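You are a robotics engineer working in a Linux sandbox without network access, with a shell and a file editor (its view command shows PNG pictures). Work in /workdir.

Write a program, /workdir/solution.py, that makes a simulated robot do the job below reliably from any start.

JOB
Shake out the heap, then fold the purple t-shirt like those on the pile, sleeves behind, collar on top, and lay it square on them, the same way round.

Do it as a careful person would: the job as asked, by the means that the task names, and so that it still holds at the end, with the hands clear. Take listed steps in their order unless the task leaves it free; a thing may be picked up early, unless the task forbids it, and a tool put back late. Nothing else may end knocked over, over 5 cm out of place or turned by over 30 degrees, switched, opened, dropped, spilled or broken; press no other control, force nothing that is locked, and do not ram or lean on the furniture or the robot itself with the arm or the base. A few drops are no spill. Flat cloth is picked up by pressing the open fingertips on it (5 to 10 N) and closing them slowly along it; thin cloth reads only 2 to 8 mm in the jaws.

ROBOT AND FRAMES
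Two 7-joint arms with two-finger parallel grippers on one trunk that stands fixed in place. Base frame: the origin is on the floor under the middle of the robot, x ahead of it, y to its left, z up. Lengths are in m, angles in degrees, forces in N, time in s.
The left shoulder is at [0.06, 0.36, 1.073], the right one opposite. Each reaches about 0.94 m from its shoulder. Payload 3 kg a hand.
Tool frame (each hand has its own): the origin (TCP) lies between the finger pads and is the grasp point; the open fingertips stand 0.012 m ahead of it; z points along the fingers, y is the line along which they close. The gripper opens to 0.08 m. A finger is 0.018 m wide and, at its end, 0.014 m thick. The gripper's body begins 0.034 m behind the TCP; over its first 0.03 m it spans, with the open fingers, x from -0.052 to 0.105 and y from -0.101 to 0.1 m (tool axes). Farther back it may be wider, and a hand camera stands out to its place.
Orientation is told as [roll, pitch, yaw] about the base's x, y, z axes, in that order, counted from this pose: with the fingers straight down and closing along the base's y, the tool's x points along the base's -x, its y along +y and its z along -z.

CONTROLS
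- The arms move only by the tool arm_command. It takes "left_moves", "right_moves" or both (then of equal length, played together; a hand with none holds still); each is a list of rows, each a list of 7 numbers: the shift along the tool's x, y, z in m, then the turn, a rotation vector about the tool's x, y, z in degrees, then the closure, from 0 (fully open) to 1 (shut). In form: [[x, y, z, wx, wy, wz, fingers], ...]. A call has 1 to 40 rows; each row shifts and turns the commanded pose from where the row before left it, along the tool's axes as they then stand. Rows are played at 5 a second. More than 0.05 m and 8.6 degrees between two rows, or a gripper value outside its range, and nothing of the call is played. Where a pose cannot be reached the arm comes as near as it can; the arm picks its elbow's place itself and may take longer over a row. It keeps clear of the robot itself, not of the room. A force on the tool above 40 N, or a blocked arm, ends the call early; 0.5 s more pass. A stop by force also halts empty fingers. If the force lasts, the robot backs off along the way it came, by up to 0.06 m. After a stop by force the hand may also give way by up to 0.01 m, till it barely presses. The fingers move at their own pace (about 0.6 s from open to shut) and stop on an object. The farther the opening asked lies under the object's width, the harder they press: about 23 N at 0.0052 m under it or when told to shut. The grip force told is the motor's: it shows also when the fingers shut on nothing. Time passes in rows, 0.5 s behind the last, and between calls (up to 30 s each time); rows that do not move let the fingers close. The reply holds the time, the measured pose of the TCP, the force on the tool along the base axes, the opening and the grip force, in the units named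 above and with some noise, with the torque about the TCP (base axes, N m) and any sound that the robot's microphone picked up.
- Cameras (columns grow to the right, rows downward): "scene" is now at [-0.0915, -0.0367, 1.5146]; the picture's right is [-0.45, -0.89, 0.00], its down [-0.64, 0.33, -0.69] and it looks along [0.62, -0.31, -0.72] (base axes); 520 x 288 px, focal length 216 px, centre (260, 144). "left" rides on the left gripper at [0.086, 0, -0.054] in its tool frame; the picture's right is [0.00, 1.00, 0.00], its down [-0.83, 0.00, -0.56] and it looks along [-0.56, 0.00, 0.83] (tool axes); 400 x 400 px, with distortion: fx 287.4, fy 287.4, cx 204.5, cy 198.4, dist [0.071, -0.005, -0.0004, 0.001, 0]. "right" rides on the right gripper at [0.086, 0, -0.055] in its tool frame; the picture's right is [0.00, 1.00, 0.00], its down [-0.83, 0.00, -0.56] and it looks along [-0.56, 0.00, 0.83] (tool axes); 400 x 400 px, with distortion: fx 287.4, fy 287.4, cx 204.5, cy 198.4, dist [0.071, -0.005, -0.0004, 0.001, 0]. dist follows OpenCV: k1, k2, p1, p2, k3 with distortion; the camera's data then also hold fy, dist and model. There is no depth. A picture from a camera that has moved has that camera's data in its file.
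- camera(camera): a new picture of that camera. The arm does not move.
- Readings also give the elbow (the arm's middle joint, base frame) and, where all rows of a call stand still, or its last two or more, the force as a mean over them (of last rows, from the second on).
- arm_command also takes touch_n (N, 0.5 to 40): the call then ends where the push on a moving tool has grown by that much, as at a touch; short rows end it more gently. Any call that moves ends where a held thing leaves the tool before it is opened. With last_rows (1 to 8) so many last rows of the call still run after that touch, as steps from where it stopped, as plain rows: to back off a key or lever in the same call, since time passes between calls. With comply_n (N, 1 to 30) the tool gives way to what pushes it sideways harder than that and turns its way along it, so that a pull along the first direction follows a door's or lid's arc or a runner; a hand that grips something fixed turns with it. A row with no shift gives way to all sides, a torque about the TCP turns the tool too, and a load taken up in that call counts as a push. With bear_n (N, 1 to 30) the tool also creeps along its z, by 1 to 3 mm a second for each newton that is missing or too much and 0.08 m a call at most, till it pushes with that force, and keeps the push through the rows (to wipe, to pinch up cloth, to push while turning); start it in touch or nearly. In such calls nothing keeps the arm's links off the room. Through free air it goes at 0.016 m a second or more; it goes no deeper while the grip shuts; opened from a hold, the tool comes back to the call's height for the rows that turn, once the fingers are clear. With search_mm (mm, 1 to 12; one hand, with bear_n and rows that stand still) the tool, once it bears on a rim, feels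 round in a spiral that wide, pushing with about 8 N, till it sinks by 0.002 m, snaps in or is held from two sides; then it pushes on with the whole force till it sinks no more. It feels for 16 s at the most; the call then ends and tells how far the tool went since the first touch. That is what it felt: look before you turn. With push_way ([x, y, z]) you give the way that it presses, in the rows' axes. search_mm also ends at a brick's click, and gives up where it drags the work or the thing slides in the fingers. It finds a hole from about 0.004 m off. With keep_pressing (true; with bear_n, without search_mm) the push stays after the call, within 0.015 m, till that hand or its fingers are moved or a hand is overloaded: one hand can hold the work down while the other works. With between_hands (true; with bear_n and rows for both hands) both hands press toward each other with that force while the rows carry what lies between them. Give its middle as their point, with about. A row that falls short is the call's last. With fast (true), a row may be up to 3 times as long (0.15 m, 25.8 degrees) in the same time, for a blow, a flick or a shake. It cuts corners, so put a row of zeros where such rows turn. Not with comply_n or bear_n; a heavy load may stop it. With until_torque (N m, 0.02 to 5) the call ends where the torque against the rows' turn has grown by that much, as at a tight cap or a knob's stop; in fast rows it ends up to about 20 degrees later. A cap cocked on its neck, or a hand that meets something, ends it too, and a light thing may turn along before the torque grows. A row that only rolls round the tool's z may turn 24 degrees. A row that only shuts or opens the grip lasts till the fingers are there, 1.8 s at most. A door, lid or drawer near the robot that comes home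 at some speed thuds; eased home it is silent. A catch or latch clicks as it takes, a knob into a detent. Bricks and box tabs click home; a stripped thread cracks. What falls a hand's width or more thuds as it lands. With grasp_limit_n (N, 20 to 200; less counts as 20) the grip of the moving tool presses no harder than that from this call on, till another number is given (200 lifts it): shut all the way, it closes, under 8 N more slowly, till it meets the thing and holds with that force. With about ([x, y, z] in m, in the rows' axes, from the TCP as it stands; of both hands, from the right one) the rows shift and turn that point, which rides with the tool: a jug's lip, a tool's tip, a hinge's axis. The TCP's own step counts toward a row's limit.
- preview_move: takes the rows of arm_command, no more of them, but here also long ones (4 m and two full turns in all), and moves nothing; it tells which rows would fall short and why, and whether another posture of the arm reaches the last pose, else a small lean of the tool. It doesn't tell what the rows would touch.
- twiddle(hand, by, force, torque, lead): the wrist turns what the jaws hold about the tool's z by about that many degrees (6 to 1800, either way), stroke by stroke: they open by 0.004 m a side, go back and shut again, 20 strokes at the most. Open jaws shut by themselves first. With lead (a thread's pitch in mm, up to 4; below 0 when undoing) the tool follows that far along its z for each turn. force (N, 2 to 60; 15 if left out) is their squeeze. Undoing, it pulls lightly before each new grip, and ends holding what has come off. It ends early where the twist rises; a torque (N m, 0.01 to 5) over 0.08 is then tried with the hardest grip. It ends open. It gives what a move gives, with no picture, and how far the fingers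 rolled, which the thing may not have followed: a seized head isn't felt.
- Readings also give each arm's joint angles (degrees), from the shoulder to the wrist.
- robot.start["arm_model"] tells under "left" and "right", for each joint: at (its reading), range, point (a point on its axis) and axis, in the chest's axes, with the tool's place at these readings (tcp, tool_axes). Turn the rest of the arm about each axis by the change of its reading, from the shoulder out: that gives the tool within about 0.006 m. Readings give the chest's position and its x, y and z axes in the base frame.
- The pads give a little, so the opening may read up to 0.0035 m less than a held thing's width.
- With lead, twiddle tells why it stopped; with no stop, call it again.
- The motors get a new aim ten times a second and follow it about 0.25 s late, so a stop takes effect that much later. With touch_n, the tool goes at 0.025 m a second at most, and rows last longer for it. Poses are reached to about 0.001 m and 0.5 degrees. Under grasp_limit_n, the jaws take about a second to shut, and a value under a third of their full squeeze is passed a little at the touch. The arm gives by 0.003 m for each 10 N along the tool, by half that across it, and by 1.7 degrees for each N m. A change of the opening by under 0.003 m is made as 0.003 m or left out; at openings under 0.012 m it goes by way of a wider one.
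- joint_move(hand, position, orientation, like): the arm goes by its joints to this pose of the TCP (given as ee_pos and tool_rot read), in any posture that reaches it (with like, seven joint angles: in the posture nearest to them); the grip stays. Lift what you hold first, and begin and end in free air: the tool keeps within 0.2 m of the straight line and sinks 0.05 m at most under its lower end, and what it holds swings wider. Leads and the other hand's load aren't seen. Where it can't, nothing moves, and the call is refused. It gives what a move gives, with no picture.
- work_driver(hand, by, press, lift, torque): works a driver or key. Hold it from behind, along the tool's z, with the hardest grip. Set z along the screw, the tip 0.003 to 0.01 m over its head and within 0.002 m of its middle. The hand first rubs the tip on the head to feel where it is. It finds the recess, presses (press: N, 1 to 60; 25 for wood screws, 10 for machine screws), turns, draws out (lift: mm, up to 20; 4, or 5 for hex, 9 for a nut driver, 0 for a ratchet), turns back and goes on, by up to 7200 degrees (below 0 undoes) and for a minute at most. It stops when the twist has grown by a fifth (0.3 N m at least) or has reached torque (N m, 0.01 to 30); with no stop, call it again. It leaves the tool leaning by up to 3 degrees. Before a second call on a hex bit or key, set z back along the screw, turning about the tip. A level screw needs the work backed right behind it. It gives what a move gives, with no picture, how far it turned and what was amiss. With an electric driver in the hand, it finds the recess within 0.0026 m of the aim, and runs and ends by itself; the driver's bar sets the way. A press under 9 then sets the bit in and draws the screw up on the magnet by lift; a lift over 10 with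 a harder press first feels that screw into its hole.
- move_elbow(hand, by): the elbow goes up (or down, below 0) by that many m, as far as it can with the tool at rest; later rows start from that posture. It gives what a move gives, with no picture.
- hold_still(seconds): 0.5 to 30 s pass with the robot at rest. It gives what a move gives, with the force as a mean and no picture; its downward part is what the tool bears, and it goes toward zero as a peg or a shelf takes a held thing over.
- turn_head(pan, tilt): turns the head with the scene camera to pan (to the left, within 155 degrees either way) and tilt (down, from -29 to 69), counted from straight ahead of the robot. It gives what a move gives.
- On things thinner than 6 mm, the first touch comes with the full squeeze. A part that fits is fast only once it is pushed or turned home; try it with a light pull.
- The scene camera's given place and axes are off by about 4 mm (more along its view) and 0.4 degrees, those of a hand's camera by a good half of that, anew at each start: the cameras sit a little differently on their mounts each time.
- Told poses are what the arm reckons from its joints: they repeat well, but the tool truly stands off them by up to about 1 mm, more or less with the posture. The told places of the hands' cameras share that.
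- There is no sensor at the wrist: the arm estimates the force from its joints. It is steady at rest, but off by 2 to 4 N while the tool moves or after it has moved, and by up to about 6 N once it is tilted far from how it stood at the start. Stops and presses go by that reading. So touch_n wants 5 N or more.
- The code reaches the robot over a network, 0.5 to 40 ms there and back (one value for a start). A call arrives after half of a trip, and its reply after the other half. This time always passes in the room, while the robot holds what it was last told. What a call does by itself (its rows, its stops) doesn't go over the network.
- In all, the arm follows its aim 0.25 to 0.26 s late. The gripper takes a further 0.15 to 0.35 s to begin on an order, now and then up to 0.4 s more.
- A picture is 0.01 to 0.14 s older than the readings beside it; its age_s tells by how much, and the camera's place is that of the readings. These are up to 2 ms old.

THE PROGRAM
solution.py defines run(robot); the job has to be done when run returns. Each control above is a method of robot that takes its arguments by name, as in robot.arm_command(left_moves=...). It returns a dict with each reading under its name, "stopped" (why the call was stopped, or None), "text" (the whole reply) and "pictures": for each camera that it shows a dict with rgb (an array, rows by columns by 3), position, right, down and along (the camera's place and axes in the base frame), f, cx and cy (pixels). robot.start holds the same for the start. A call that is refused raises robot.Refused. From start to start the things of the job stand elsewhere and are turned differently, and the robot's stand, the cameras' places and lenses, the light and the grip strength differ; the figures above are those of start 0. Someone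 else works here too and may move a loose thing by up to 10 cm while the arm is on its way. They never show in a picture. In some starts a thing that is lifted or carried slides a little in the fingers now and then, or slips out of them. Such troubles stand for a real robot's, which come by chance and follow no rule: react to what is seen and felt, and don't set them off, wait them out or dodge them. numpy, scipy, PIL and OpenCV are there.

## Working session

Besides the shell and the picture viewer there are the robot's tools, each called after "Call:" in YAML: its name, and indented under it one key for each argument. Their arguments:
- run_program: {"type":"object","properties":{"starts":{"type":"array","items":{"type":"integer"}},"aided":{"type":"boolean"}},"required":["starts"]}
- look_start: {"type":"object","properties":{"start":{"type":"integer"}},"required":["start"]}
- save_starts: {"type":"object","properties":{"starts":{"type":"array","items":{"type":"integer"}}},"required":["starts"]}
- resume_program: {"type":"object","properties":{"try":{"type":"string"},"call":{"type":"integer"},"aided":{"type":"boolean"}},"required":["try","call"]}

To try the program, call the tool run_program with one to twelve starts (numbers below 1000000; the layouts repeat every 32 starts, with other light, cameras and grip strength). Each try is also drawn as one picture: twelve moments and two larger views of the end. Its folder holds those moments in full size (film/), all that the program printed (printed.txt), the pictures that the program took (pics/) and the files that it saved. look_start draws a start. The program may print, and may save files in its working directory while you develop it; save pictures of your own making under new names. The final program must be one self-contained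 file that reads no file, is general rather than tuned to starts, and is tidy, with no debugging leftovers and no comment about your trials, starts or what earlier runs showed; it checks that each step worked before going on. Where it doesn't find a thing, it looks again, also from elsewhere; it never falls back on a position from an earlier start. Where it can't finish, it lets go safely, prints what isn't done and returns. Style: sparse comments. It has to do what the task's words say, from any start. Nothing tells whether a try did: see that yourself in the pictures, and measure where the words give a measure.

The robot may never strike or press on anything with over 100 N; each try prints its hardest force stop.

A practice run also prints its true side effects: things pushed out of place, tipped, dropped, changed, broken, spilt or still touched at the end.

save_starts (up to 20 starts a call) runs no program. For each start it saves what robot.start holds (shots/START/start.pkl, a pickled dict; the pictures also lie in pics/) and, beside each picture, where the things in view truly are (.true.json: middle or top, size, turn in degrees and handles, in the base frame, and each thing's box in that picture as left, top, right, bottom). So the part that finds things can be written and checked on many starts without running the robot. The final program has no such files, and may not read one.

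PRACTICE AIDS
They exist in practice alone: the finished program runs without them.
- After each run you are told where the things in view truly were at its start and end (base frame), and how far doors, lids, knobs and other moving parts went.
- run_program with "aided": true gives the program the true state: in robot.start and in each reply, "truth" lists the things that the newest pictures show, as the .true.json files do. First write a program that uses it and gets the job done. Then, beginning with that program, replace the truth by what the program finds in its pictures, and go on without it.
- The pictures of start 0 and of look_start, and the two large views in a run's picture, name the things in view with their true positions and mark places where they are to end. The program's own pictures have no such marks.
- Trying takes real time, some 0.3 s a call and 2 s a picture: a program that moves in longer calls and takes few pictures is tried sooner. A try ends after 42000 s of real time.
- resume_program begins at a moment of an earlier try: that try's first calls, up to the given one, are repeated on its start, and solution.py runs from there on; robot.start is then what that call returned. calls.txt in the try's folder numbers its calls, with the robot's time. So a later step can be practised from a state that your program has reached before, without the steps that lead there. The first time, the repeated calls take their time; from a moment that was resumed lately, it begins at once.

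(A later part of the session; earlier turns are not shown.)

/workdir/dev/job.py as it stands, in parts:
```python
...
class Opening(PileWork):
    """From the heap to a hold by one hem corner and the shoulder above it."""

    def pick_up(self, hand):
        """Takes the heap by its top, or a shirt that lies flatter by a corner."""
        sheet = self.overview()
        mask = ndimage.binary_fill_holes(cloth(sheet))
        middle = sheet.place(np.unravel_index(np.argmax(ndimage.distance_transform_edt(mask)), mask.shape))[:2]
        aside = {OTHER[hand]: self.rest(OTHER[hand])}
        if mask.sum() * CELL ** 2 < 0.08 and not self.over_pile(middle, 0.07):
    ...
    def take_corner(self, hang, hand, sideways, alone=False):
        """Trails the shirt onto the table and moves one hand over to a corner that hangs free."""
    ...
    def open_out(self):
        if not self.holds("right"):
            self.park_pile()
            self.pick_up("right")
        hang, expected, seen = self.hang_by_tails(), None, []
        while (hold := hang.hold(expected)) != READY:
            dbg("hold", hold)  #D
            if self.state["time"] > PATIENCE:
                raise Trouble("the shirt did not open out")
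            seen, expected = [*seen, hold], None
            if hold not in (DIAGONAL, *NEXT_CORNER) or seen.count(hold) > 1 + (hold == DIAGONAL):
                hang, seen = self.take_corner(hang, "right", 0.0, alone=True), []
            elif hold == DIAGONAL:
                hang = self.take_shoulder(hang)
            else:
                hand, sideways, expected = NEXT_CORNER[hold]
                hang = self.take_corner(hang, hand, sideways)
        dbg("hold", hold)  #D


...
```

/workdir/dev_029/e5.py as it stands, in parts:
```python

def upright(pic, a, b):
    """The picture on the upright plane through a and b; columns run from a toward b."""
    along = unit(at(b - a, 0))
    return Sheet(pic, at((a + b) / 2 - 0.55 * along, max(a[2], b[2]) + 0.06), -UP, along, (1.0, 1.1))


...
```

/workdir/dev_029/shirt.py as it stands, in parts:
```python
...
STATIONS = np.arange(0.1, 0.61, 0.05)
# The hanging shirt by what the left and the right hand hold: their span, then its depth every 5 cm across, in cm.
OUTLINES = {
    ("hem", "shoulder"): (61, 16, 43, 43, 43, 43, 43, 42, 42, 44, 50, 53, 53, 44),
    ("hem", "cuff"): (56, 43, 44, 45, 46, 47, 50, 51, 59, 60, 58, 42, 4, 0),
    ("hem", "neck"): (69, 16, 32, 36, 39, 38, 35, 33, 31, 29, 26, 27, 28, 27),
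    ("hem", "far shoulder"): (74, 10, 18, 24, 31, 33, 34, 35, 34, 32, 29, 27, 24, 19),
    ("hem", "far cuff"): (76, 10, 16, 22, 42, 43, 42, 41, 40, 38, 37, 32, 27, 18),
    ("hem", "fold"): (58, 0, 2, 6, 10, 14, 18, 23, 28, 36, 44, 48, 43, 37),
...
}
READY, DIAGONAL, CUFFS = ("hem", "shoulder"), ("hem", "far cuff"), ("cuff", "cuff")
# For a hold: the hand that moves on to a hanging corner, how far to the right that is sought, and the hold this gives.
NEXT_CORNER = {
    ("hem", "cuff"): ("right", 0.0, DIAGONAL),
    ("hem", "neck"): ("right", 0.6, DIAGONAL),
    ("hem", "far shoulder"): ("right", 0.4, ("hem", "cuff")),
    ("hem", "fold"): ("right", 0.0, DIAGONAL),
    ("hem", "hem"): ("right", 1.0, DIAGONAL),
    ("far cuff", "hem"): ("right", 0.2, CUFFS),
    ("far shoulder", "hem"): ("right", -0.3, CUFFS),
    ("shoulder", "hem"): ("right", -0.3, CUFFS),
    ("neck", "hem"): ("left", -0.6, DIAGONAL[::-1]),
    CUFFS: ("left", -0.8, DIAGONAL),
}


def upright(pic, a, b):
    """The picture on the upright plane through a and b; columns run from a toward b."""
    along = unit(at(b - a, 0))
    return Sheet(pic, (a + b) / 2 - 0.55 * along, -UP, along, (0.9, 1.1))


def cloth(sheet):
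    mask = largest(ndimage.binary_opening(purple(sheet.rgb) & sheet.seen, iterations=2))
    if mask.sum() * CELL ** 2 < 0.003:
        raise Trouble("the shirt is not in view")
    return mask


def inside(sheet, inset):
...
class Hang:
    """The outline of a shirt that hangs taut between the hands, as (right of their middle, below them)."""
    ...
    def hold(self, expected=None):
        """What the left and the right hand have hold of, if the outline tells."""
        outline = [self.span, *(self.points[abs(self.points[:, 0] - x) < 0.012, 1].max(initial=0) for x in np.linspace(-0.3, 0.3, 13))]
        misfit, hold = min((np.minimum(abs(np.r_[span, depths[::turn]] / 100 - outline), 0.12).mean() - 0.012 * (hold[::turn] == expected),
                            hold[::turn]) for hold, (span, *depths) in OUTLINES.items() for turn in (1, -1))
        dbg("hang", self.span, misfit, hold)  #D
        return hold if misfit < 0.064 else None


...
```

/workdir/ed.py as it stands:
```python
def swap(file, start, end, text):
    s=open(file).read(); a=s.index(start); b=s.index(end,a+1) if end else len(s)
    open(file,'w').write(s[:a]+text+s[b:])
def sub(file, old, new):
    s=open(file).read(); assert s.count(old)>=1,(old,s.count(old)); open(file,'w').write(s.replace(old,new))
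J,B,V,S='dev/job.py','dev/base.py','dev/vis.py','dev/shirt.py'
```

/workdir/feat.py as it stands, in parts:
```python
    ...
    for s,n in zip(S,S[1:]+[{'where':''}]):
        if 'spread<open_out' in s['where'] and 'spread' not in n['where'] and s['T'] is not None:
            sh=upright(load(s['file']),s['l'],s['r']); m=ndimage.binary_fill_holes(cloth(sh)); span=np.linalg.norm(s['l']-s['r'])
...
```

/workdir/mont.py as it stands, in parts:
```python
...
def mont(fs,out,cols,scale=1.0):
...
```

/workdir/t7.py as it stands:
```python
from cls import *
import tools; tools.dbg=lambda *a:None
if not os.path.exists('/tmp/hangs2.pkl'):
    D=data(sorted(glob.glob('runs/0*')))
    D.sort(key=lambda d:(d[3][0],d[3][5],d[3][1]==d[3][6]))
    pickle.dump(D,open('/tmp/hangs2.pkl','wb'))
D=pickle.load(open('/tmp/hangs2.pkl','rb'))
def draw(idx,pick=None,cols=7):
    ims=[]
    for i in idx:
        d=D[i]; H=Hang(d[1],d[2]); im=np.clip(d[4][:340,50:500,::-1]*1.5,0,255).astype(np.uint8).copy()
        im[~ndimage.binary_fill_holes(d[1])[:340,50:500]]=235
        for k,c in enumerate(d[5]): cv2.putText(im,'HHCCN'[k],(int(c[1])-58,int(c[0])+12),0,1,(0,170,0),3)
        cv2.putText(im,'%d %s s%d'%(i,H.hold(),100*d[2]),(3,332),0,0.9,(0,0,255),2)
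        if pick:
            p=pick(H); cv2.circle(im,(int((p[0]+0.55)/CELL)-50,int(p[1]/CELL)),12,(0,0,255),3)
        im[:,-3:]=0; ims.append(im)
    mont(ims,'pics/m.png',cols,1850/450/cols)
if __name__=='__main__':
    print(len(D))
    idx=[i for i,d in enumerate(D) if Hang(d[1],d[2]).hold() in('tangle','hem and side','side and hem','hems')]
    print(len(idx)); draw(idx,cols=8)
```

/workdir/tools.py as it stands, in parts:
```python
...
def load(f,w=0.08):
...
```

```bash
cd /workdir; ls runs/030_start139 runs/030_start139/film; cat runs/030_start139/printed.txt; cat runs/030_start139/trace.txt | cut -c1-220; paste <(cut -c1-60 runs/029_start139/calls.txt | head -162) <(cut -c1-160 runs/030_start139/calls.txt) | awk '{print}' | sed -n 1,165p
```

```text
runs/030_start139:
calls.txt
film
film.png
pics
printed.txt
solution.py
trace.txt
v003.jpg

runs/030_start139/film:
00_0s.png
01_22s.png
02_45s.png
03_62s.png
04_85s.png
05_109s.png
06_122s.png
07_147s.png
08_180s.png
09_214s.png
10_252s.png
11_284s.png
back: a fold came out the wrong size
# survey 0.7422 Frame([0.4487,0.16],-0.2) Frame([0.8008,-0.6625],6.7)
# time 281.7
1 283.6 overview<double_back<back 20:21:06 
    l [0.5478,0.039,1.192] [-0,8,-0] F [1.3,-1.9,-0.8] w 0.078 0.0 e [0.16,0.29,1.37] q [42,9,-12,89,6,90,30]
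    r [0.5471,-0.3404,1.193] [0,8,-0] F [1.5,-1.3,-0.4] w 0.078 0.1 e [0.1,-0.32,1.4] q [-40,-11,38,108,6,88,-3]
    ! stops so far: 2, the hardest at 816 N
2 283.6 look<view<overview ['left']
    T [[0.633,-0.195,0.75],[0.429,-0.245,0.714],[0.483,-0.703,0.744],[0.682,-0.649,0.783]] [0.679,-0.727,0.783] 0.47
3 283.6 look<view<overview ['right']
    T [[0.633,-0.195,0.75],[0.429,-0.245,0.714],[0.483,-0.703,0.744],[0.682,-0.649,0.783]] [0.679,-0.727,0.783] 0.47
# box Frame([0.6289,-0.4824],10.0) [0.3362,0.5819]
# TROUBLE a fold came out the wrong size
1 1.8 s arm_command	1 1.8 s arm_command
2 1.8 s camera	2 1.8 s camera
3 3.7 s arm_command	3 3.7 s arm_command
4 7.7 s arm_command	4 7.7 s arm_command
5 8.6 s arm_command	5 8.6 s arm_command
6 8.7 s camera	6 8.7 s camera
7 9.9 s turn_head	7 9.9 s turn_head
8 15.9 s arm_command	8 15.9 s arm_command
9 17.7 s arm_command	9 17.7 s arm_command
10 17.7 s camera	10 17.7 s camera
11 19.6 s arm_command	11 19.6 s arm_command
12 19.7 s camera	12 19.7 s camera
13 19.7 s camera	13 19.7 s camera
14 21.9 s arm_command	14 21.9 s arm_command
15 23.7 s arm_command	15 23.7 s arm_command
16 25.2 s arm_command	16 25.2 s arm_command
17 27.9 s arm_command	17 27.9 s arm_command
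18 28.0 s camera	18 28.0 s camera
19 28.0 s camera	19 28.0 s camera
20 30.2 s arm_command	20 30.2 s arm_command
21 32.0 s arm_command	21 32.0 s arm_command
22 37.4 s arm_command	22 37.4 s arm_command
23 37.4 s camera	23 37.4 s camera
24 41.5 s arm_command	24 41.5 s arm_command
25 45.0 s arm_command	25 45.0 s arm_command
26 45.1 s camera	26 45.1 s camera
27 48.1 s arm_command	27 48.1 s arm_command
28 51.3 s arm_command	28 51.3 s arm_command
29 56.6 s arm_command	29 56.6 s arm_command
30 56.6 s camera	30 56.6 s camera
31 60.0 s arm_command	31 60.0 s arm_command
32 60.0 s camera	32 60.0 s camera
33 62.1 s arm_command	33 62.1 s arm_command
34 64.8 s arm_command	34 64.8 s arm_command
35 66.7 s arm_command	35 66.7 s arm_command
36 70.7 s arm_command	36 70.7 s arm_command
37 70.7 s camera	37 70.7 s camera
38 71.9 s arm_command	38 71.9 s arm_command
39 71.9 s camera	39 71.9 s camera
40 73.2 s arm_command	40 73.2 s arm_command
41 73.2 s camera	41 73.2 s camera
42 74.3 s arm_command	42 74.3 s arm_command
43 74.4 s camera	43 74.4 s camera
44 79.2 s arm_command	44 79.2 s arm_command
45 81.5 s arm_command	45 81.5 s arm_command
46 83.3 s arm_command	46 83.3 s arm_command
47 83.3 s camera	47 83.3 s camera
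48 85.3 s arm_command	48 85.3 s arm_command
49 88.1 s arm_command	49 88.1 s arm_command
50 93.0 s arm_command	50 93.0 s arm_command
51 93.0 s camera	51 93.0 s camera
52 94.9 s arm_command	52 94.9 s arm_command
53 95.0 s camera	53 95.0 s camera
54 96.1 s arm_command	54 96.1 s arm_command
55 96.2 s camera	55 96.2 s camera
56 100.3 s arm_command	56 100.3 s arm_command
57 101.9 s arm_command	57 101.9 s arm_command
58 104.2 s arm_command	58 104.2 s arm_command
59 104.2 s camera	59 104.2 s camera
60 108.5 s arm_command	60 108.5 s arm_command
61 111.8 s arm_command	61 111.8 s arm_command
62 116.0 s arm_command	62 116.0 s arm_command
63 116.0 s camera	63 116.0 s camera
64 117.2 s arm_command	64 117.2 s arm_command
65 117.2 s camera	65 117.2 s camera
66 120.6 s arm_command	66 120.6 s arm_command
67 122.2 s arm_command	67 122.2 s arm_command
68 123.9 s arm_command	68 123.9 s arm_command
69 124.0 s camera	69 124.0 s camera
70 126.0 s arm_command	70 126.0 s arm_command
71 129.3 s arm_command	71 129.3 s arm_command
72 134.8 s arm_command	72 134.8 s arm_command
73 134.8 s camera	73 134.8 s camera
74 138.0 s arm_command	74 138.0 s arm_command
75 138.0 s camera	75 138.0 s camera
76 140.0 s arm_command	76 140.0 s arm_command
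77 141.6 s arm_command	77 141.6 s arm_command
78 143.1 s arm_command	78 143.1 s arm_command
79 147.0 s arm_command	79 147.0 s arm_command
80 147.1 s camera	80 147.1 s camera
81 148.4 s arm_command	81 148.4 s arm_command
82 148.4 s camera	82 148.4 s camera
83 149.5 s arm_command	83 149.5 s arm_command
84 149.6 s camera	84 149.6 s camera
85 150.7 s arm_command	85 150.7 s arm_command
86 150.7 s camera	86 150.7 s camera
87 154.7 s arm_command	87 154.7 s arm_command
88 156.2 s arm_command	88 156.2 s arm_command
89 158.2 s arm_command	89 158.2 s arm_command
90 162.7 s joint_move	90 162.7 s joint_move
91 162.7 s camera	91 162.7 s camera
92 165.7 s arm_command	92 165.7 s arm_command
93 168.4 s arm_command	93 169.0 s arm_command
94 172.7 s arm_command	94 173.2 s arm_command
95 172.7 s camera	95 173.2 s camera
96 173.9 s arm_command	96 174.4 s arm_command
97 173.9 s camera	97 174.4 s camera
98 179.8 s arm_command	98 180.2 s arm_command
99 181.7 s arm_command	99 182.1 s arm_command
100 183.8 s arm_command	100 184.2 s arm_command
101 183.8 s camera	101 184.2 s camera
102 183.8 s camera	102 184.2 s camera
103 186.7 s arm_command	103 187.7 s arm_command
104 189.3 s arm_command	104 190.7 s arm_command
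105 191.1 s arm_command	105 192.1 s arm_command
106 195.1 s arm_command	106 196.0 s arm_command
107 195.1 s camera	107 196.1 s camera
108 196.3 s arm_command	108 197.2 s arm_command
109 196.3 s camera	109 197.2 s camera
110 201.7 s arm_command	110 202.7 s arm_command
111 203.6 s arm_command	111 204.4 s arm_command
112 206.3 s arm_command	112 206.5 s arm_command
113 206.3 s camera	113 206.6 s camera
114 206.4 s camera	114 206.6 s camera
115 210.1 s arm_command	115 209.6 s arm_command
116 213.2 s arm_command	116 212.8 s arm_command
117 215.0 s arm_command	117 214.2 s arm_command
118 219.0 s arm_command	118 218.1 s arm_command
119 219.0 s camera	119 218.2 s camera
120 220.1 s arm_command	120 219.3 s arm_command
121 220.2 s camera	121 219.3 s camera
122 225.5 s arm_command	122 224.7 s arm_command
123 227.2 s arm_command	123 226.6 s arm_command
124 230.2 s arm_command	124 228.9 s arm_command
125 231.7 s joint_move	125 230.4 s joint_move
126 231.7 s camera	126 230.5 s camera
127 231.7 s camera	127 230.5 s camera
128 235.4 s arm_command	128 233.9 s arm_command
129 237.9 s arm_command	129 236.5 s arm_command
130 241.9 s arm_command	130 238.0 s arm_command
131 241.9 s camera	131 238.0 s camera
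132 243.1 s arm_command	132 239.2 s arm_command
133 243.1 s camera	133 239.2 s camera
134 248.5 s arm_command	134 241.1 s arm_command
135 250.4 s arm_command	135 243.5 s arm_command
136 252.5 s arm_command	136 245.7 s arm_command
137 252.5 s camera	137 245.7 s camera
138 252.6 s camera	138 245.7 s camera
139 255.3 s arm_command	139 248.5 s arm_command
140 258.3 s arm_command	140 250.8 s arm_command
141 259.6 s arm_command	141 252.1 s arm_command
142 264.7 s arm_command	142 254.3 s arm_command
143 266.5 s arm_command	143 256.1 s arm_command
144 268.5 s arm_command	144 258.1 s arm_command
145 270.7 s joint_move	145 261.0 s joint_move
146 270.7 s camera	146 261.0 s camera
147 270.8 s camera	147 261.1 s camera
148 270.9 s camera	148 261.2 s camera
149 274.4 s arm_command	149 264.5 s arm_command
150 277.0 s arm_command	150 267.0 s arm_command
151 278.8 s arm_command	151 268.4 s arm_command
152 281.8 s arm_command	152 271.3 s arm_command
153 281.9 s camera	153 271.3 s camera
154 286.2 s arm_command	154 274.3 s arm_command
155 288.0 s arm_command	155 276.0 s arm_command
156 290.1 s arm_command	156 279.2 s arm_command
157 294.4 s joint_move	157 281.6 s joint_move
158 294.5 s camera	158 281.6 s camera
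159 294.5 s camera	159 281.7 s camera
160 298.4 s arm_command	160 283.6 s arm_command
161 301.8 s arm_command	161 283.6 s camera
162 304.7 s arm_command	162 283.6 s camera
```

View /workdir/runs/030_start139/film.png

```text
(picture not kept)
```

```bash
cd /workdir; mkdir -p replays && mv runs/030_start139 runs/031_start132 replays/ ; cat cls.py t9.py t10.py; rm -f /tmp/hangs2.pkl; python3 -c "
from t7 import *
print(len(D)); print(D[0][0],D[0][2],D[0][3],D[0][5])"
```

```text
from hang import *
import pickle
def data(runs):
    out=[]
    for run in runs:
        if not os.path.exists(run+'/trace.txt'): continue
        try: S=states(run)
        except Exception as e: print(run,e); continue
        for s,n in zip(S,S[1:]+[{'where':''}]):
            if 'spread' in s['where'] and 'spread' not in n['where'] and s['T'] is not None and 'turn_over' not in s['where']:
                sh=upright(load(s['file']),s['l'],s['r']); lab=''
                for h in 'lr':
                    d=np.linalg.norm(s['T']-s[h],axis=1); k=np.argmin(d); lab+=['H+','H-','C-','C+','N '][k]+'%02d '%(100*d[k])
                try: out.append((run[5:].replace('_start','/')+':%d'%s['call'],cloth(sh),np.linalg.norm(s['l']-s['r']),lab,sh.rgb,sh.cell(s['T']),s['where']))
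                except Trouble: pass
    return out
if __name__=='__main__':
    D=data(sorted(glob.glob('runs/0*')))
    D.sort(key=lambda d:(d[3][0],d[3][5],d[3][1]==d[3][6]))
    pickle.dump(D,open('/tmp/hangs.pkl','wb')); print(len(D))
from t7 import *
X=np.arange(-0.3,0.301,0.05)
def prof(d):
    p=Hang(d[1],d[2]).points
    return np.r_[d[2],[p[abs(p[:,0]-x)<0.012,1].max(initial=0) for x in X]]
P=np.array([prof(d) for d in D]); N={d[0]:i for i,d in enumerate(D)}
mir=lambda v:np.concatenate([v[...,:1],v[...,:0:-1]],-1)
seeds={'HS':['028/101:55','028/112:121','028/115:95','028/106:141','028/121:94','027/66:57'],
'HCf':['028/101:43','028/112:87','028/121:84','028/106:131','027/66:47'],
'HSf':['028/101:69','028/112:134','-028/121:34','-028/106:81','-027/84:68'],
'HCn':['027/76:67','028/106:171'],
'HN':['027/87:37','-028/127:64','-027/94:40','-028/127:98'],
'CC':['028/121:72','028/106:119','028/127:44','028/127:151','027/84:89'],
'HH':['027/94:132'],
'V':['027/84:45','-027/71:48','028/106:38'],
'HSx':['028/101:112','028/112:65','028/101:78'],
}
C={k:np.mean([mir(P[N[n[1:]]]) if n[0]=='-' else P[N[n]] for n in v],0) for k,v in seeds.items()}
def dist(P,c): return np.minimum(abs(P-c),0.12).mean(-1)
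def assign():
    names=[k+s for k in C for s in ('','-')]; M=np.array([dist(P,mir(C[k[:-1]]) if k[-1]=='-' else C[k]) for k in names])
    return [names[i] for i in M.argmin(0)],M.min(0),np.sort(M,0)
for it in range(3):
    A,d,_=assign()
    for k in C:
        m=[P[i] if a==k else mir(P[i]) for i,a in enumerate(A) if a.rstrip('-')==k and d[i]<0.06]
        if k in('CC','HH'): m+=[mir(x) for x in m]
        C[k]=np.round(np.median(m,0),2)
A,d,so=assign()
def show(idx,cols=12):
    ims=[]
    for i in idx:
        e=D[i]; im=np.clip(e[4][:340,50:500,::-1]*1.5,0,255).astype(np.uint8).copy(); im[~ndimage.binary_fill_holes(e[1])[:340,50:500]]=235
        for k,c in enumerate(e[5]): cv2.putText(im,'HHCCN'[k],(int(c[1])-58,int(c[0])+20),0,1.2,(0,170,0),4)
        cv2.putText(im,'%d %s %d'%(i,A[i],1000*d[i]),(3,332),0,1.4,(0,0,255),3); im[:,-3:]=0; ims.append(im)
    mont(ims,'pics/m.png',cols,1900/450/cols)
order=sorted(range(len(D)),key=lambda i:(A[i].replace('CC-','CC'),d[i]))
if __name__=='__main__':
    for k in C: print(k,(100*C[k]).round().astype(int).tolist(),sum(a==k for a in A),sum(a==k+'-' for a in A))
    show([i for i in order if d[i]>0.019],13)
from t9 import *
import collections
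by=collections.defaultdict(list)
for i,e in enumerate(D):
    r,c=e[0].split(':'); by[r].append((int(c),i))
T=collections.defaultdict(list)
for r in sorted(by):
    if r<'023': continue
    seq=sorted(by[r]); s=''; prev='-'
    for c,i in seq:
        act=D[i][6].split('<')[-1].replace('take_','').replace('hang_by_','')
        s+=' -%s-> %s(%d;%s;%d)'%(act,A[i],1000*d[i],D[i][3].replace(' ',''),c)
        T[(prev if act not in('tails','open_out') else '-',act)].append(A[i]); prev=A[i]
    print(r,s)
for k in sorted(T): print(k,collections.Counter(T[k]).most_common())
313
010/0:55 0.6353892743822483 C-01 C+00  [[270.5        393.07775253]
 [259.         156.68888659]
 [  8.         114.87381185]
 [  4.         435.0970328 ]
 [ 89.5        270.87353359]]
```

```bash
cd /workdir && cat > t16.py <<'E'
from t7 import *
import collections
X=np.linspace(-0.3,0.3,13)
def prof(d):
    p=Hang(d[1],d[2]).points
    return np.r_[d[2],[p[abs(p[:,0]-x)<0.012,1].max(initial=0) for x in X]]
P=np.array([prof(d) for d in D]); N={d[0]:i for i,d in enumerate(D)}
SH={'hem':'H','shoulder':'S','cuff':'C','neck':'N','far shoulder':'fS','far cuff':'fC','fold':'F','twist':'T'}
def name(h): return '?' if h is None else '-'.join(SH.get(x,x) for x in h)
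A=[name(Hang(d[1],d[2]).hold()) for d in D]
by=collections.defaultdict(list)
for i,e in enumerate(D):
    r,c=e[0].split(':'); by[r].append((int(c),i))
NXT={}
for r in by:
    s=[i for c,i in sorted(by[r])]
    for a,b in zip(s,s[1:]): NXT[a]=b
act=lambda i:'tails' if 'tails' in D[i][6] or D[i][6].endswith('spread<open_out') else D[i][6].split('<')[-1].replace('take_','')
def show(idx,cols=10,lab=None):
    ims=[]
    for i in idx:
        e=D[i]; im=np.clip(e[4][:340,50:500,::-1]*1.5,0,255).astype(np.uint8).copy(); im[~ndimage.binary_fill_holes(e[1])[:340,50:500]]=235
        for k,c in enumerate(e[5]): cv2.putText(im,'HHCCN'[k],(int(c[1])-58,int(c[0])+20),0,1.2,(0,170,0),4)
        cv2.putText(im,lab(i) if lab else '%d %s'%(i,A[i]),(3,332),0,1.2,(0,0,255),3); im[:,-3:]=0; ims.append(im)
    mont(ims,'pics/m.png',cols,1900/450/cols)
if __name__=='__main__':
    T=collections.defaultdict(list)
    for r in sorted(by):
        if r<'023': continue
        prev='-'
        for c,i in sorted(by[r]):
            T[('-' if act(i)=='tails' else prev,act(i))].append(A[i]); prev=A[i]
    for k in sorted(T): print(k,len(T[k]),collections.Counter(T[k]).most_common())
    idx=[i for i,d in enumerate(D) if d[0]>='023' and act(i)=='tails']
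    idx.sort(key=lambda i:A[i]); show(idx,11,lambda i:'%d %s>%s'%(i,A[i],A[NXT[i]] if i in NXT and act(NXT[i])!='tails' else ''))
E
python3 t16.py
```

```text
('-', 'tails') 70 [('fS-H', 16), ('fC-H', 16), ('T-T', 13), ('H-fC', 12), ('H-fS', 6), ('H-N', 4), ('N-H', 3)]
('?', 'corner') 2 [('T-T', 1), ('fC-H', 1)]
('C-C', 'corner') 19 [('H-fC', 16), ('fC-H', 3)]
('H-C', 'corner') 2 [('H-fC', 2)]
('H-F', 'corner') 4 [('T-T', 2), ('fS-H', 1), ('H-fC', 1)]
('H-H', 'corner') 2 [('N-H', 1), ('T-T', 1)]
('H-N', 'corner') 3 [('H-F', 2), ('fS-H', 1)]
('H-S', 'corner') 3 [('H-fS', 2), ('T-T', 1)]
('H-fC', 'corner') 2 [('S-H', 1), ('C-C', 1)]
('H-fC', 'shoulder') 33 [('H-S', 27), ('?', 2), ('N-H', 2), ('H-C', 1), ('H-F', 1)]
('H-fS', 'corner') 4 [('H-fC', 2), ('H-F', 1), ('T-T', 1)]
('H-fS', 'shoulder') 4 [('H-F', 2), ('H-C', 1), ('H-S', 1)]
('N-H', 'corner') 6 [('N-H', 2), ('H-fC', 1), ('fC-H', 1), ('T-T', 1), ('H-fS', 1)]
('N-H', 'shoulder') 3 [('C-C', 1), ('N-H', 1), ('?', 1)]
('S-H', 'corner') 4 [('fC-H', 2), ('H-fC', 1), ('C-C', 1)]
('T-T', 'corner') 3 [('H-S', 1), ('H-H', 1), ('?', 1)]
('fC-H', 'corner') 20 [('C-C', 18), ('N-H', 1), ('H-fC', 1)]
('fC-H', 'shoulder') 2 [('H-S', 1), ('N-H', 1)]
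('fS-H', 'corner') 15 [('S-H', 4), ('C-C', 4), ('H-H', 3), ('H-F', 2), ('H-fC', 1), ('?', 1)]
```

View /workdir/pics/m.png

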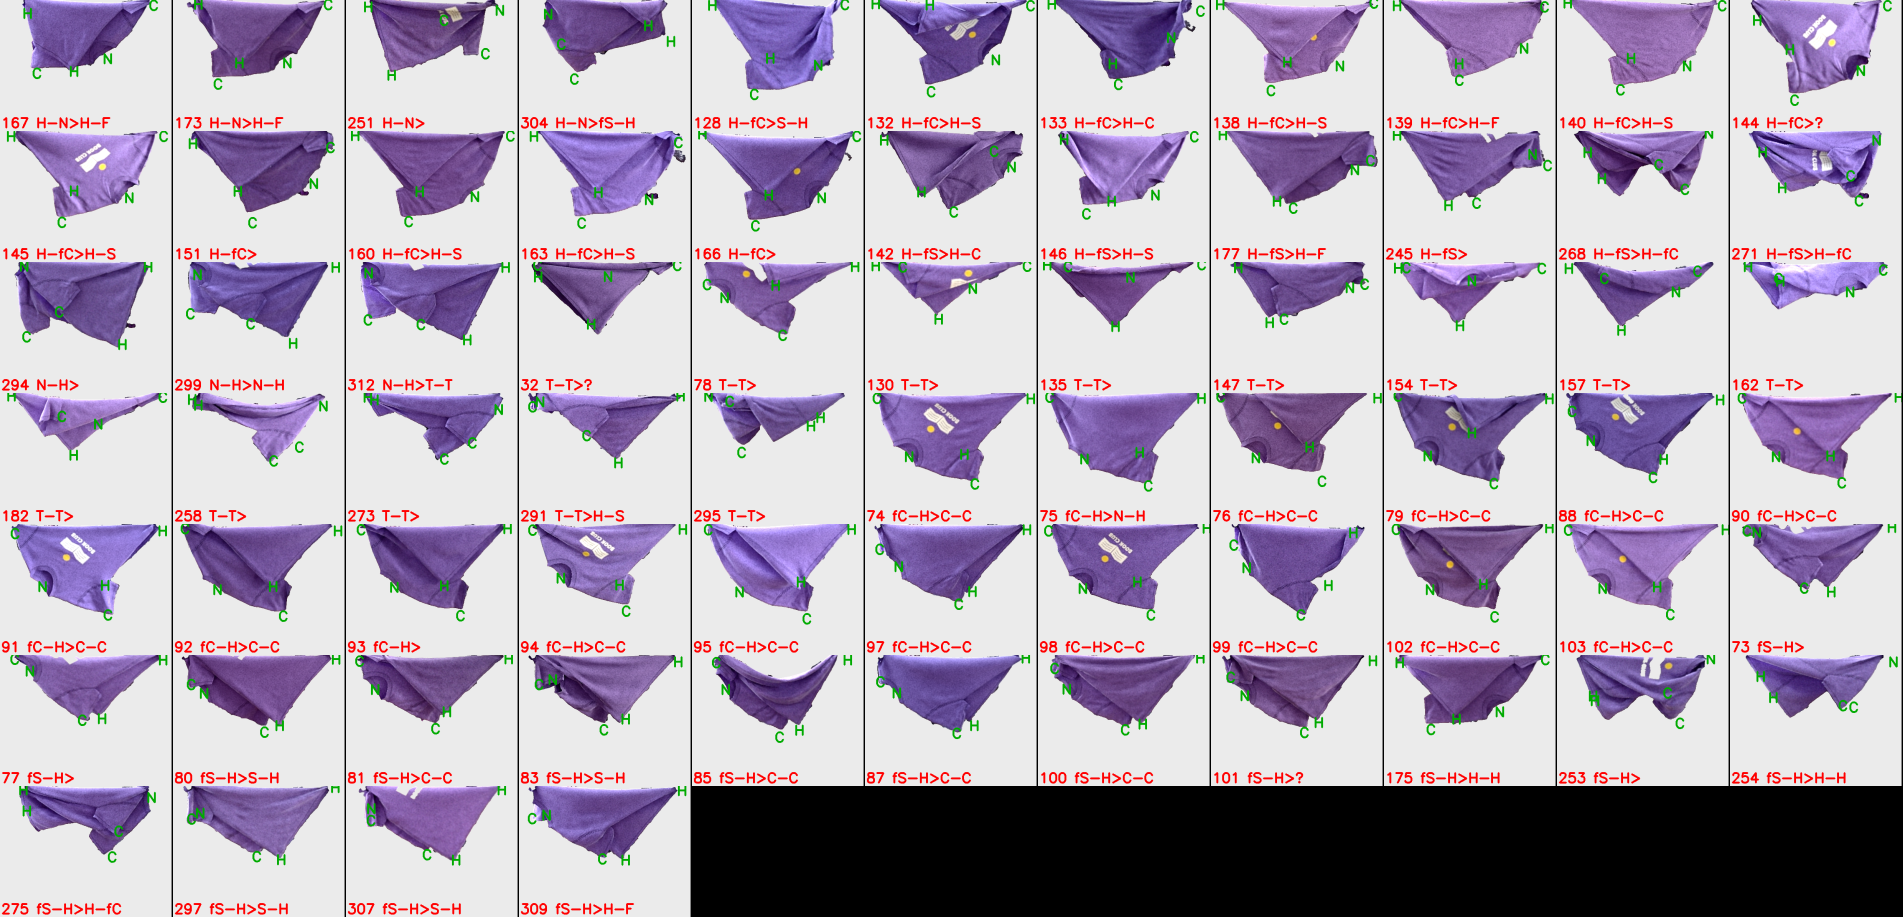

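```bash
cd /workdir && python3 - <<'E'
from t16 import *
PRV={b:a for a,b in NXT.items()}
idx=[]
for i,d in sorted(enumerate(D),key=lambda t:t[1][0]):
    if d[0]>='026' and act(i)=='shoulder' and A[PRV[i]]=='H-fC': idx+=[PRV[i],i]
show(idx,10,lambda i:'%s %s'%(D[i][0][1:],A[i])); os.rename('pics/m.png','pics/m2.png')
idx=[]
for i,d in sorted(enumerate(D),key=lambda t:t[1][2]):
    if d[0]>='023' and A[i] in('C-C','S-H') and i in NXT: idx+=[i,NXT[i]]
show(idx,10,lambda i:'%d s%d %s'%(i,100*D[i][2],A[i]))
E
```

```text
(no output)
```

View /workdir/pics/m.png

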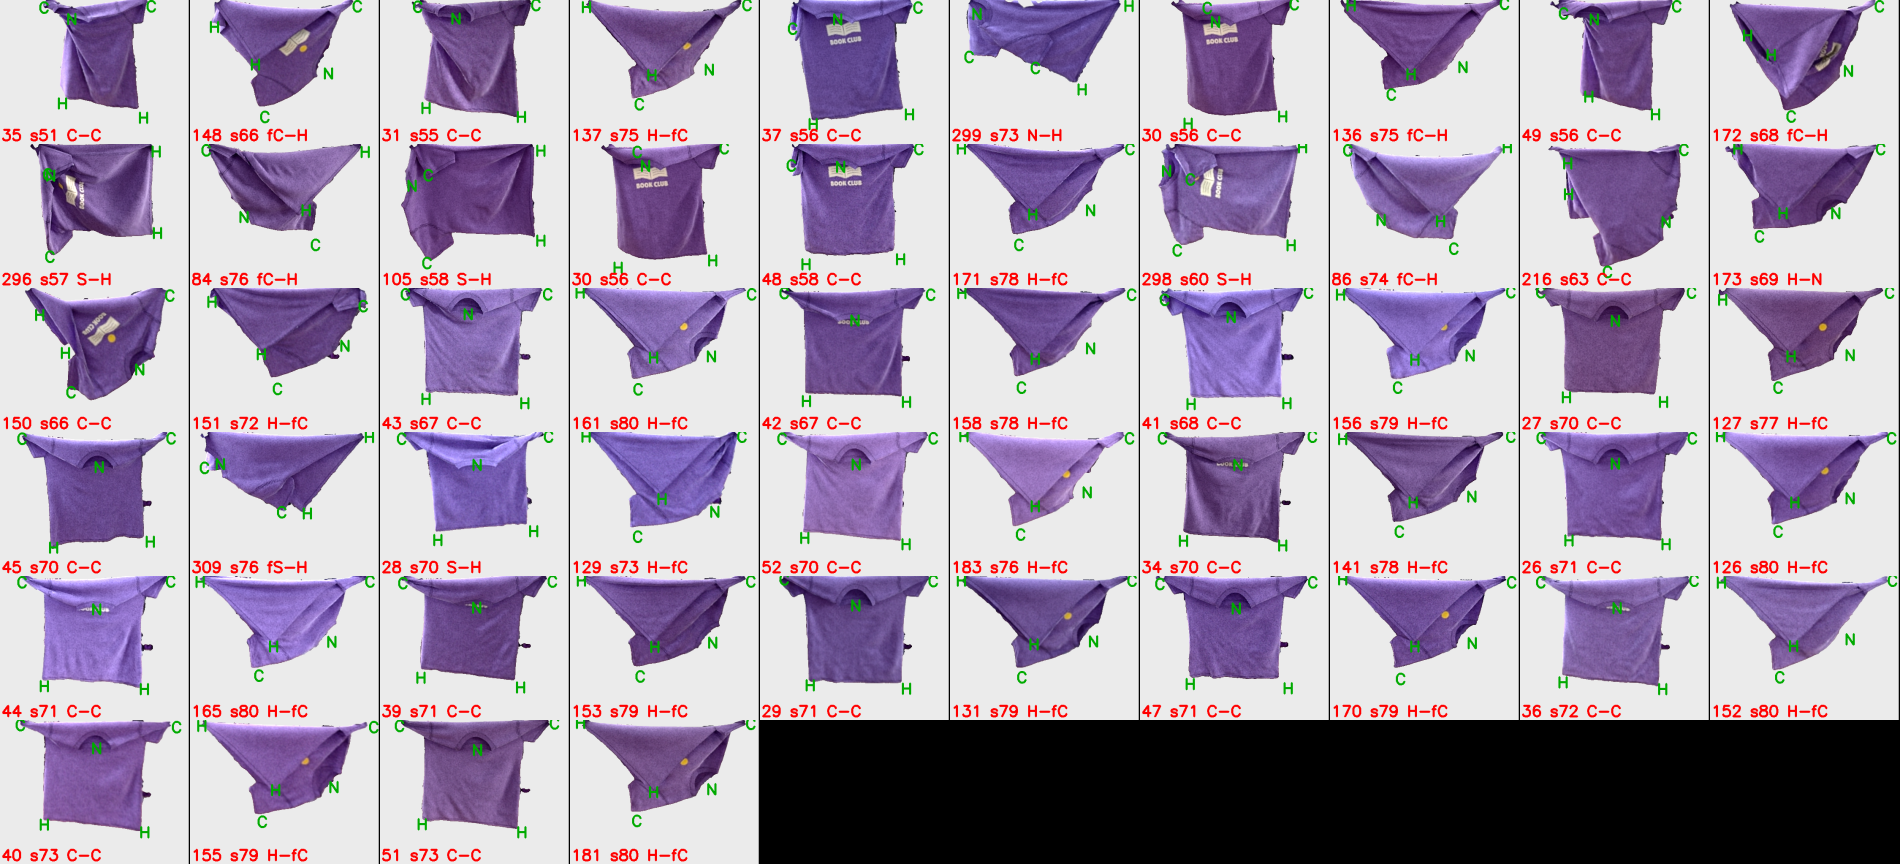

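View /workdir/pics/m2.png

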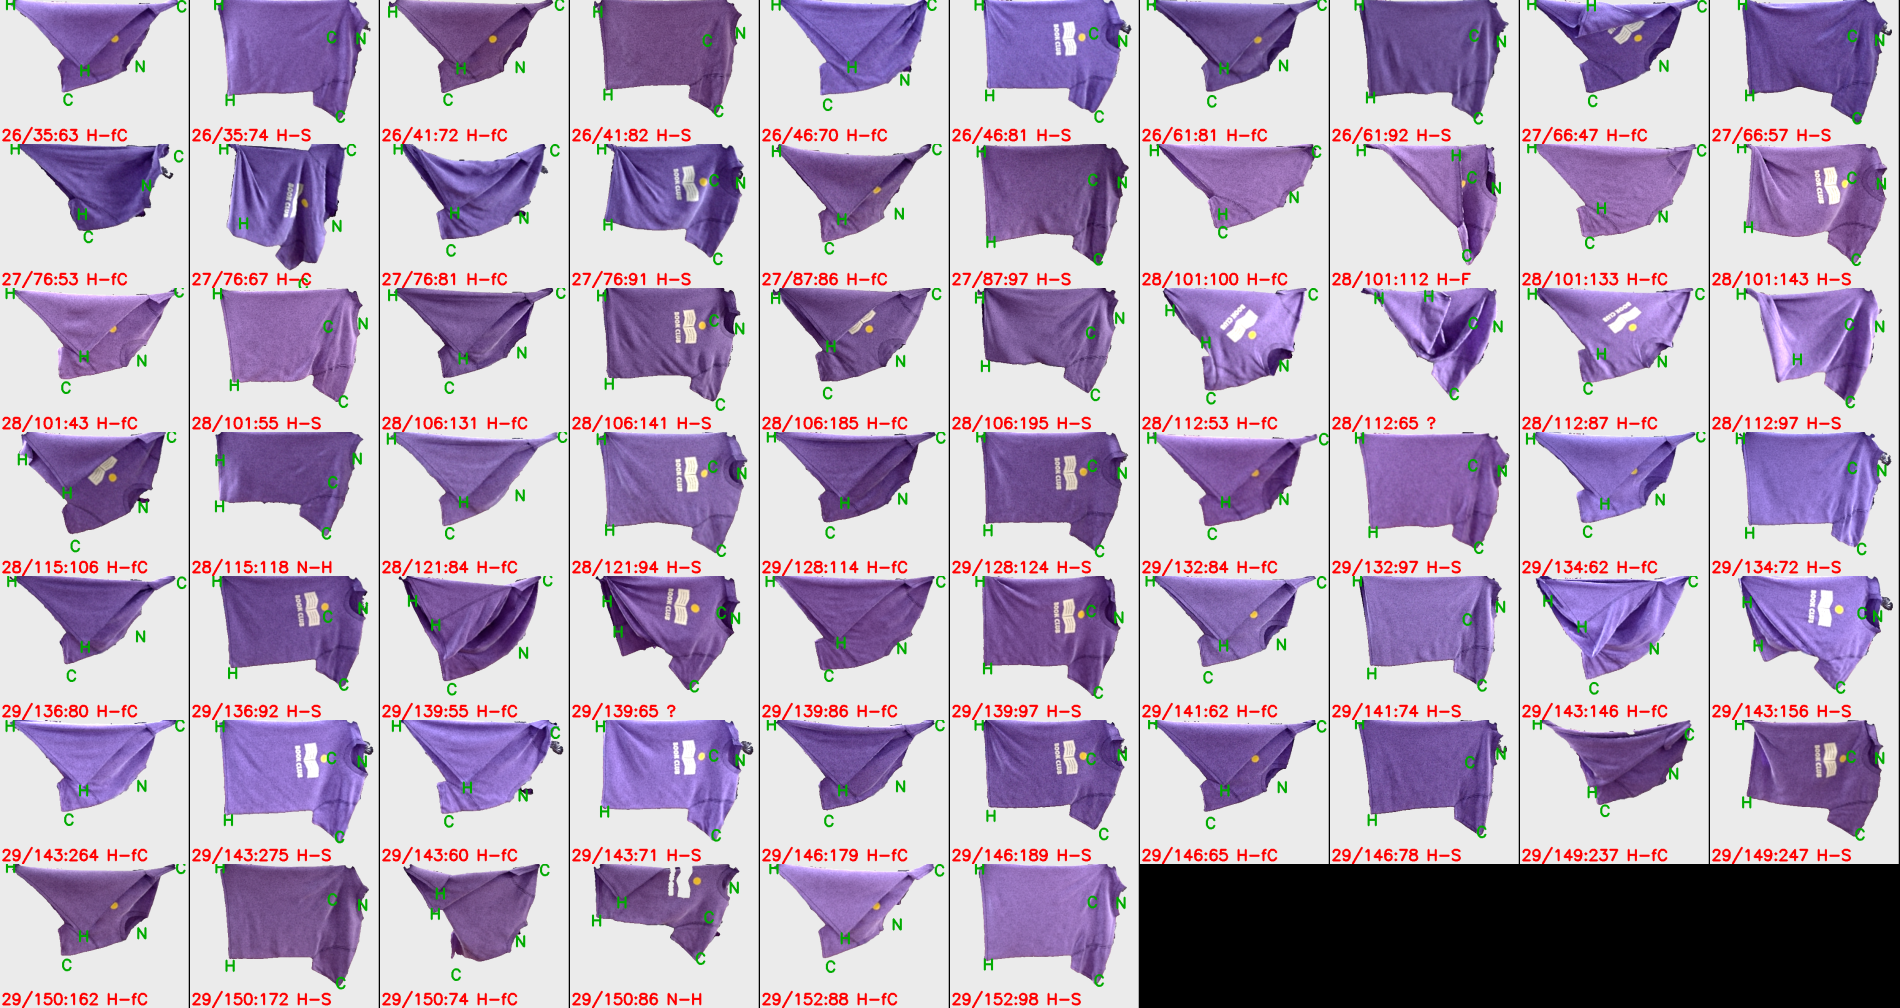

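```bash
cd /workdir && python3 - <<'E'
from t16 import *
c=np.array(OUTLINES[DIAGONAL])/100
rows=[]
for i,d in enumerate(D):
    l=d[3]
    if l[0]=='H' and l[5]=='C' and l[1]!=l[6] and d[0]>='016':
        m=np.minimum(abs(P[i]-c),0.12).mean()
        rows.append((m,i))
for m,i in sorted(rows):
    if m>0.019 and m<0.085: print('%3d %-12s %s %.3f %-5s'%(i,D[i][0],D[i][3],m,A[i]),' '.join('%2d'%(100*x) for x in P[i]),(act(NXT[i]),A[NXT[i]]) if i in NXT else '')
E
```

```text
153 029/128:114  H+01 C-01  0.019 H-fC  79 10 16 21 42 42 41 40 38 36 34 28 24 10 ('shoulder', 'H-S')
143 028/106:185  H-03 C+01  0.020 H-fC  75 13 19 32 44 44 43 42 40 38 37 30 26 16 ('shoulder', 'H-S')
140 028/101:133  H+00 C-01  0.021 H-fC  79 11 17 22 44 44 43 42 42 40 38 34 29 22 ('shoulder', 'H-S')
124 018/7:112    H-01 C+06  0.022 H-fC  76 10 15 20 26 40 40 39 38 36 34 31 24 20 ('shoulder', 'H-S')
119 018/0:63     H-02 C+01  0.022 H-fC  79 11 16 21 42 42 41 40 39 37 34 27 23  7 ('shoulder', 'H-S')
156 029/134:62   H-02 C+00  0.022 H-fC  79 11 15 21 43 42 41 40 38 36 35 27 23  7 ('shoulder', 'H-S')
161 029/141:62   H-01 C+01  0.023 H-fC  80 11 16 22 42 42 41 40 38 36 34 27 24  8 ('shoulder', 'H-S')
131 026/61:81    H-00 C+00  0.023 H-fC  79 11 15 21 42 43 41 40 38 36 34 27 22  8 ('shoulder', 'H-S')
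165 029/143:264  H+01 C-01  0.024 H-fC  80 11 16 22 43 42 41 40 39 37 33 27 22  6 ('shoulder', 'H-S')
134 027/76:81    H+01 C-01  0.024 H-fC  72 11 17 24 45 44 44 43 42 40 38 34 33 18 ('shoulder', 'H-S')
151 028/115:154  H+05 C-07  0.025 H-fC  72 11 15 21 27 37 42 41 39 37 36 32 33 20 
163 029/143:60   H+02 C-04  0.026 H-fC  72  8 15 21 44 44 43 43 42 41 39 35 35 22 ('shoulder', 'H-S')
170 029/146:65   H-00 C+01  0.026 H-fC  79 10 16 21 43 42 41 39 38 36 34 26 23  6 ('shoulder', 'H-S')
129 026/46:70    H+02 C-02  0.026 H-fC  73  9 15 21 45 44 44 43 42 41 39 36 34 22 ('shoulder', 'H-S')
133 027/76:53    H+01 C-05  0.027 H-fC  75  7 13 19 24 38 41 40 39 38 37 34 33 16 ('shoulder', 'H-C')
139 028/101:100  H+01 C-02  0.027 H-fC  77 10 15 20 24 39 40 38 37 35 33 30 27 21 ('shoulder', 'H-F')
141 028/106:131  H+02 C-00  0.027 H-fC  78 10 16 21 42 42 40 39 37 35 33 26 22  6 ('shoulder', 'H-S')
160 029/139:86   H+01 C-01  0.028 H-fC  79 12 18 33 44 44 43 43 42 40 38 33 29 21 ('shoulder', 'H-S')
126 026/35:63    H-01 C+01  0.031 H-fC  80 11 16 22 43 42 41 39 38 36 33 25 17  8 ('shoulder', 'H-S')
166 029/145:57   H-00 C+01  0.033 H-fC  79 13 19 24 46 45 45 44 43 42 40 34 28 22 ('tails', 'H-N')
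123 018/6:95     H+01 C-02  0.033 H-fC  79 11 16 21 43 43 41 40 38 35 32 24 17  6 ('shoulder', 'H-S')
171 029/146:179  H+01 C-00  0.035 H-fC  78  9 15 20 42 42 40 39 38 35 31 24 16  7 ('shoulder', 'H-S')
137 027/87:86    H-02 C+00  0.036 H-fC  75 12 18 23 46 45 44 42 40 37 34 23 16  8 ('shoulder', 'H-S')
127 026/41:72    H-04 C+00  0.037 H-fC  77 12 17 22 43 42 40 39 37 35 30 23 18  6 ('shoulder', 'H-S')
177 029/149:210  H+02 C-14  0.037 H-fS  76 12 18 25 33 36 37 37 35 33 31 28 25 18 ('corner', 'H-F')
178 029/149:237  H+01 C-05  0.039 H-fC  72  5  9 14 28 39 39 38 37 36 34 31 29 20 ('shoulder', 'H-S')
152 028/121:84   H+01 C-00  0.040 H-fC  80 11 17 22 44 43 41 39 37 34 30 22 15  8 ('shoulder', 'H-S')
142 028/106:157  H-03 C+17  0.040 H-fS  70 11 20 29 34 31 37 40 38 35 33 29 26 19 ('shoulder', 'H-C')
183 029/152:88   H-01 C+01  0.043 H-fC  76 11 17 23 44 43 41 39 37 34 26 19 14  7 ('shoulder', 'H-S')
144 028/112:53   H-10 C+01  0.045 H-fC  72 11 18 22 48 48 48 46 45 43 41 40 33 19 ('shoulder', '?')
149 028/115:106  H-11 C+00  0.046 H-fC  69 17 22 27 44 48 47 46 44 41 39 33 33 19 ('shoulder', 'N-H')
179 029/150:74   H+19 C-01  0.046 H-fC  65  9 17 22 24 44 44 45 45 44 42 34 29 10 ('shoulder', 'N-H')
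164 029/143:146  H+11 C-01  0.046 H-fC  73 18 26 31 48 48 46 45 43 40 37 32 24 14 ('shoulder', 'H-S')
158 029/136:80   H+01 C-01  0.048 H-fC  78  9 14 20 41 41 39 37 36 32 28 20 12  6 ('shoulder', 'H-S')
128 026/46:45    H+01 C-02  0.048 H-fC  70  9 16 23 46 46 46 46 45 44 42 39 34 27 ('corner', 'S-H')
146 028/112:113  H-04 C+01  0.051 H-fS  71 10 17 38 38 37 37 36 35 35 29 26 19 10 ('shoulder', 'H-S')
173 029/149:98   H-02 C+00  0.055 H-N   69 13 40 40 39 39 39 38 37 33 29 28 20 11 ('corner', 'H-F')
159 029/139:55   H+10 C-00  0.055 H-fC  67 16 26 34 49 49 47 46 43 41 37 33 27 11 ('shoulder', '?')
136 027/84:103   H+02 C-01  0.058 fC-H  75 14 19 42 41 41 40 39 36 33 27 19 13  6 ('shoulder', 'H-S')
169 029/145:144  H-00 C+01  0.059 H-fC  60 12 27 26 45 46 46 46 45 44 43 35 29  4 ('corner', 'C-C')
175 029/149:160  H-02 C+00  0.069 fS-H  76 11 33 35 35 35 35 34 33 31 26 24 19 13 ('corner', 'H-H')
148 028/115:84   H-11 C+01  0.069 fC-H  66 17 22 28 47 50 49 47 44 41 36 23 12  4 ('shoulder', 'N-H')
180 029/150:114  H-02 C+02  0.074 T-T   76 10 15 20 25 30 31 28 21 24 20 20 22 20 ('tails', 'fC-H')
150 028/115:135  H-12 C+02  0.074 C-C   66  8 15 22 27 48 52 52 51 48 45 38 34 26 ('tails', 'H-fC')
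125 018/7:147    H+02 C-12  0.075 T-T   79 11 17 23 29 33 35 33 29 25 19 14 14 14 ('shoulder', 'H-C')
172 029/149:64   H-16 C+01  0.079 fC-H  68 18 27 35 41 52 51 50 47 43 38 25 16  4 ('corner', 'C-C')
174 029/149:126  H-02 C+01  0.080 fS-H  62  4  6 31 30 31 35 36 37 33 29 25 18  2 ('corner', 'H-F')
```

```bash
cd /workdir && python3 -c "
from t16 import *
pickle.dump(A,open('/tmp/oldA.pkl','wb'))" && cat > /tmp/e.py <<'E'
from ed import *
swap(S,"# The hanging shirt by what","def upright(",'''READY, DIAGONAL, CUFFS = ("hem", "shoulder"), ("hem", "far cuff"), ("cuff", "cuff")
# The hanging shirt by what the left and the right hand hold: their span, then its depth every 5 cm across, in cm.
OUTLINES = [
    (READY, 61, 16, 43, 43, 43, 43, 43, 42, 42, 44, 50, 53, 53, 44),
    (DIAGONAL, 79, 10, 16, 21, 42, 42, 41, 40, 38, 35, 32, 24, 17, 7),
    (DIAGONAL, 75, 10, 16, 22, 43, 43, 43, 42, 41, 39, 38, 33, 29, 20),
    (DIAGONAL, 72, 12, 38, 38, 37, 37, 37, 36, 35, 33, 29, 26, 19, 11),
    (CUFFS, 68, 7, 17, 50, 51, 51, 51, 51, 51, 51, 51, 50, 17, 7),
    (("side", "far cuff"), 68, 16, 23, 28, 48, 49, 48, 47, 45, 43, 40, 33, 27, 13),
    (("hem", "cuff"), 56, 43, 44, 45, 46, 47, 50, 51, 59, 60, 58, 42, 4, 0),
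    (("hem", "neck"), 69, 16, 32, 36, 39, 38, 35, 33, 31, 29, 26, 27, 28, 27),
    (("hem", "far shoulder"), 74, 10, 18, 24, 31, 33, 34, 35, 34, 32, 29, 27, 24, 19),
    (("hem", "hem"), 42, 0, 0, 53, 55, 61, 61, 60, 61, 61, 55, 53, 0, 0),
    (("twist", "twist"), 74, 12, 18, 23, 27, 30, 30, 29, 24, 19, 15, 11, 9, 6),
]
# For a hold: the hand that moves on to a hanging corner, how far to the right that is sought, and the hold this gives.
NEXT_CORNER = {
    CUFFS: ("left", -0.8, DIAGONAL),
    ("hem", "cuff"): ("right", 0.0, DIAGONAL),
    ("far cuff", "hem"): ("right", 0.2, CUFFS),
    ("far cuff", "side"): ("right", 0.2, CUFFS),
    ("side", "far cuff"): ("left", -0.2, CUFFS),
}
# From other holds the right hand begins anew, best at a cuff, which is sought so far to the right.
FREE_CUFF = {("hem", "neck"): 0.6, ("hem", "far shoulder"): 0.4, ("hem", "hem"): 1.0,
             ("far shoulder", "hem"): -0.4, ("shoulder", "hem"): -0.3}


''')
sub(S,"for hold, (span, *depths) in OUTLINES.items() for turn","for hold, span, *depths in OUTLINES for turn")
sub(S,"- 0.012 * (hold[::turn] == expected)","- 0.008 * (hold[::turn] == expected)")
swap(J,"            if hold not in (DIAGONAL, *NEXT_CORNER)","            elif hold == DIAGONAL",'''            if hold not in (DIAGONAL, *NEXT_CORNER) or seen.count(hold) > 2:
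                hang, seen = self.take_corner(hang, "right", FREE_CUFF.get(hold, 0.0), alone=True), []
''')
E
PYTHONPATH=. python3 /tmp/e.py; python3 - <<'E'
from t16 import *
O=pickle.load(open('/tmp/oldA.pkl','rb'))
idx=[i for i in range(len(D)) if O[i]!=A[i] and not (O[i] in('H-F','F-H') and A[i]=='?')]
idx.sort(key=lambda i:A[i]); print(len(idx)); show(idx,9,lambda i:'%d %s>%s'%(i,O[i],A[i]))
E
```

```text
26
```

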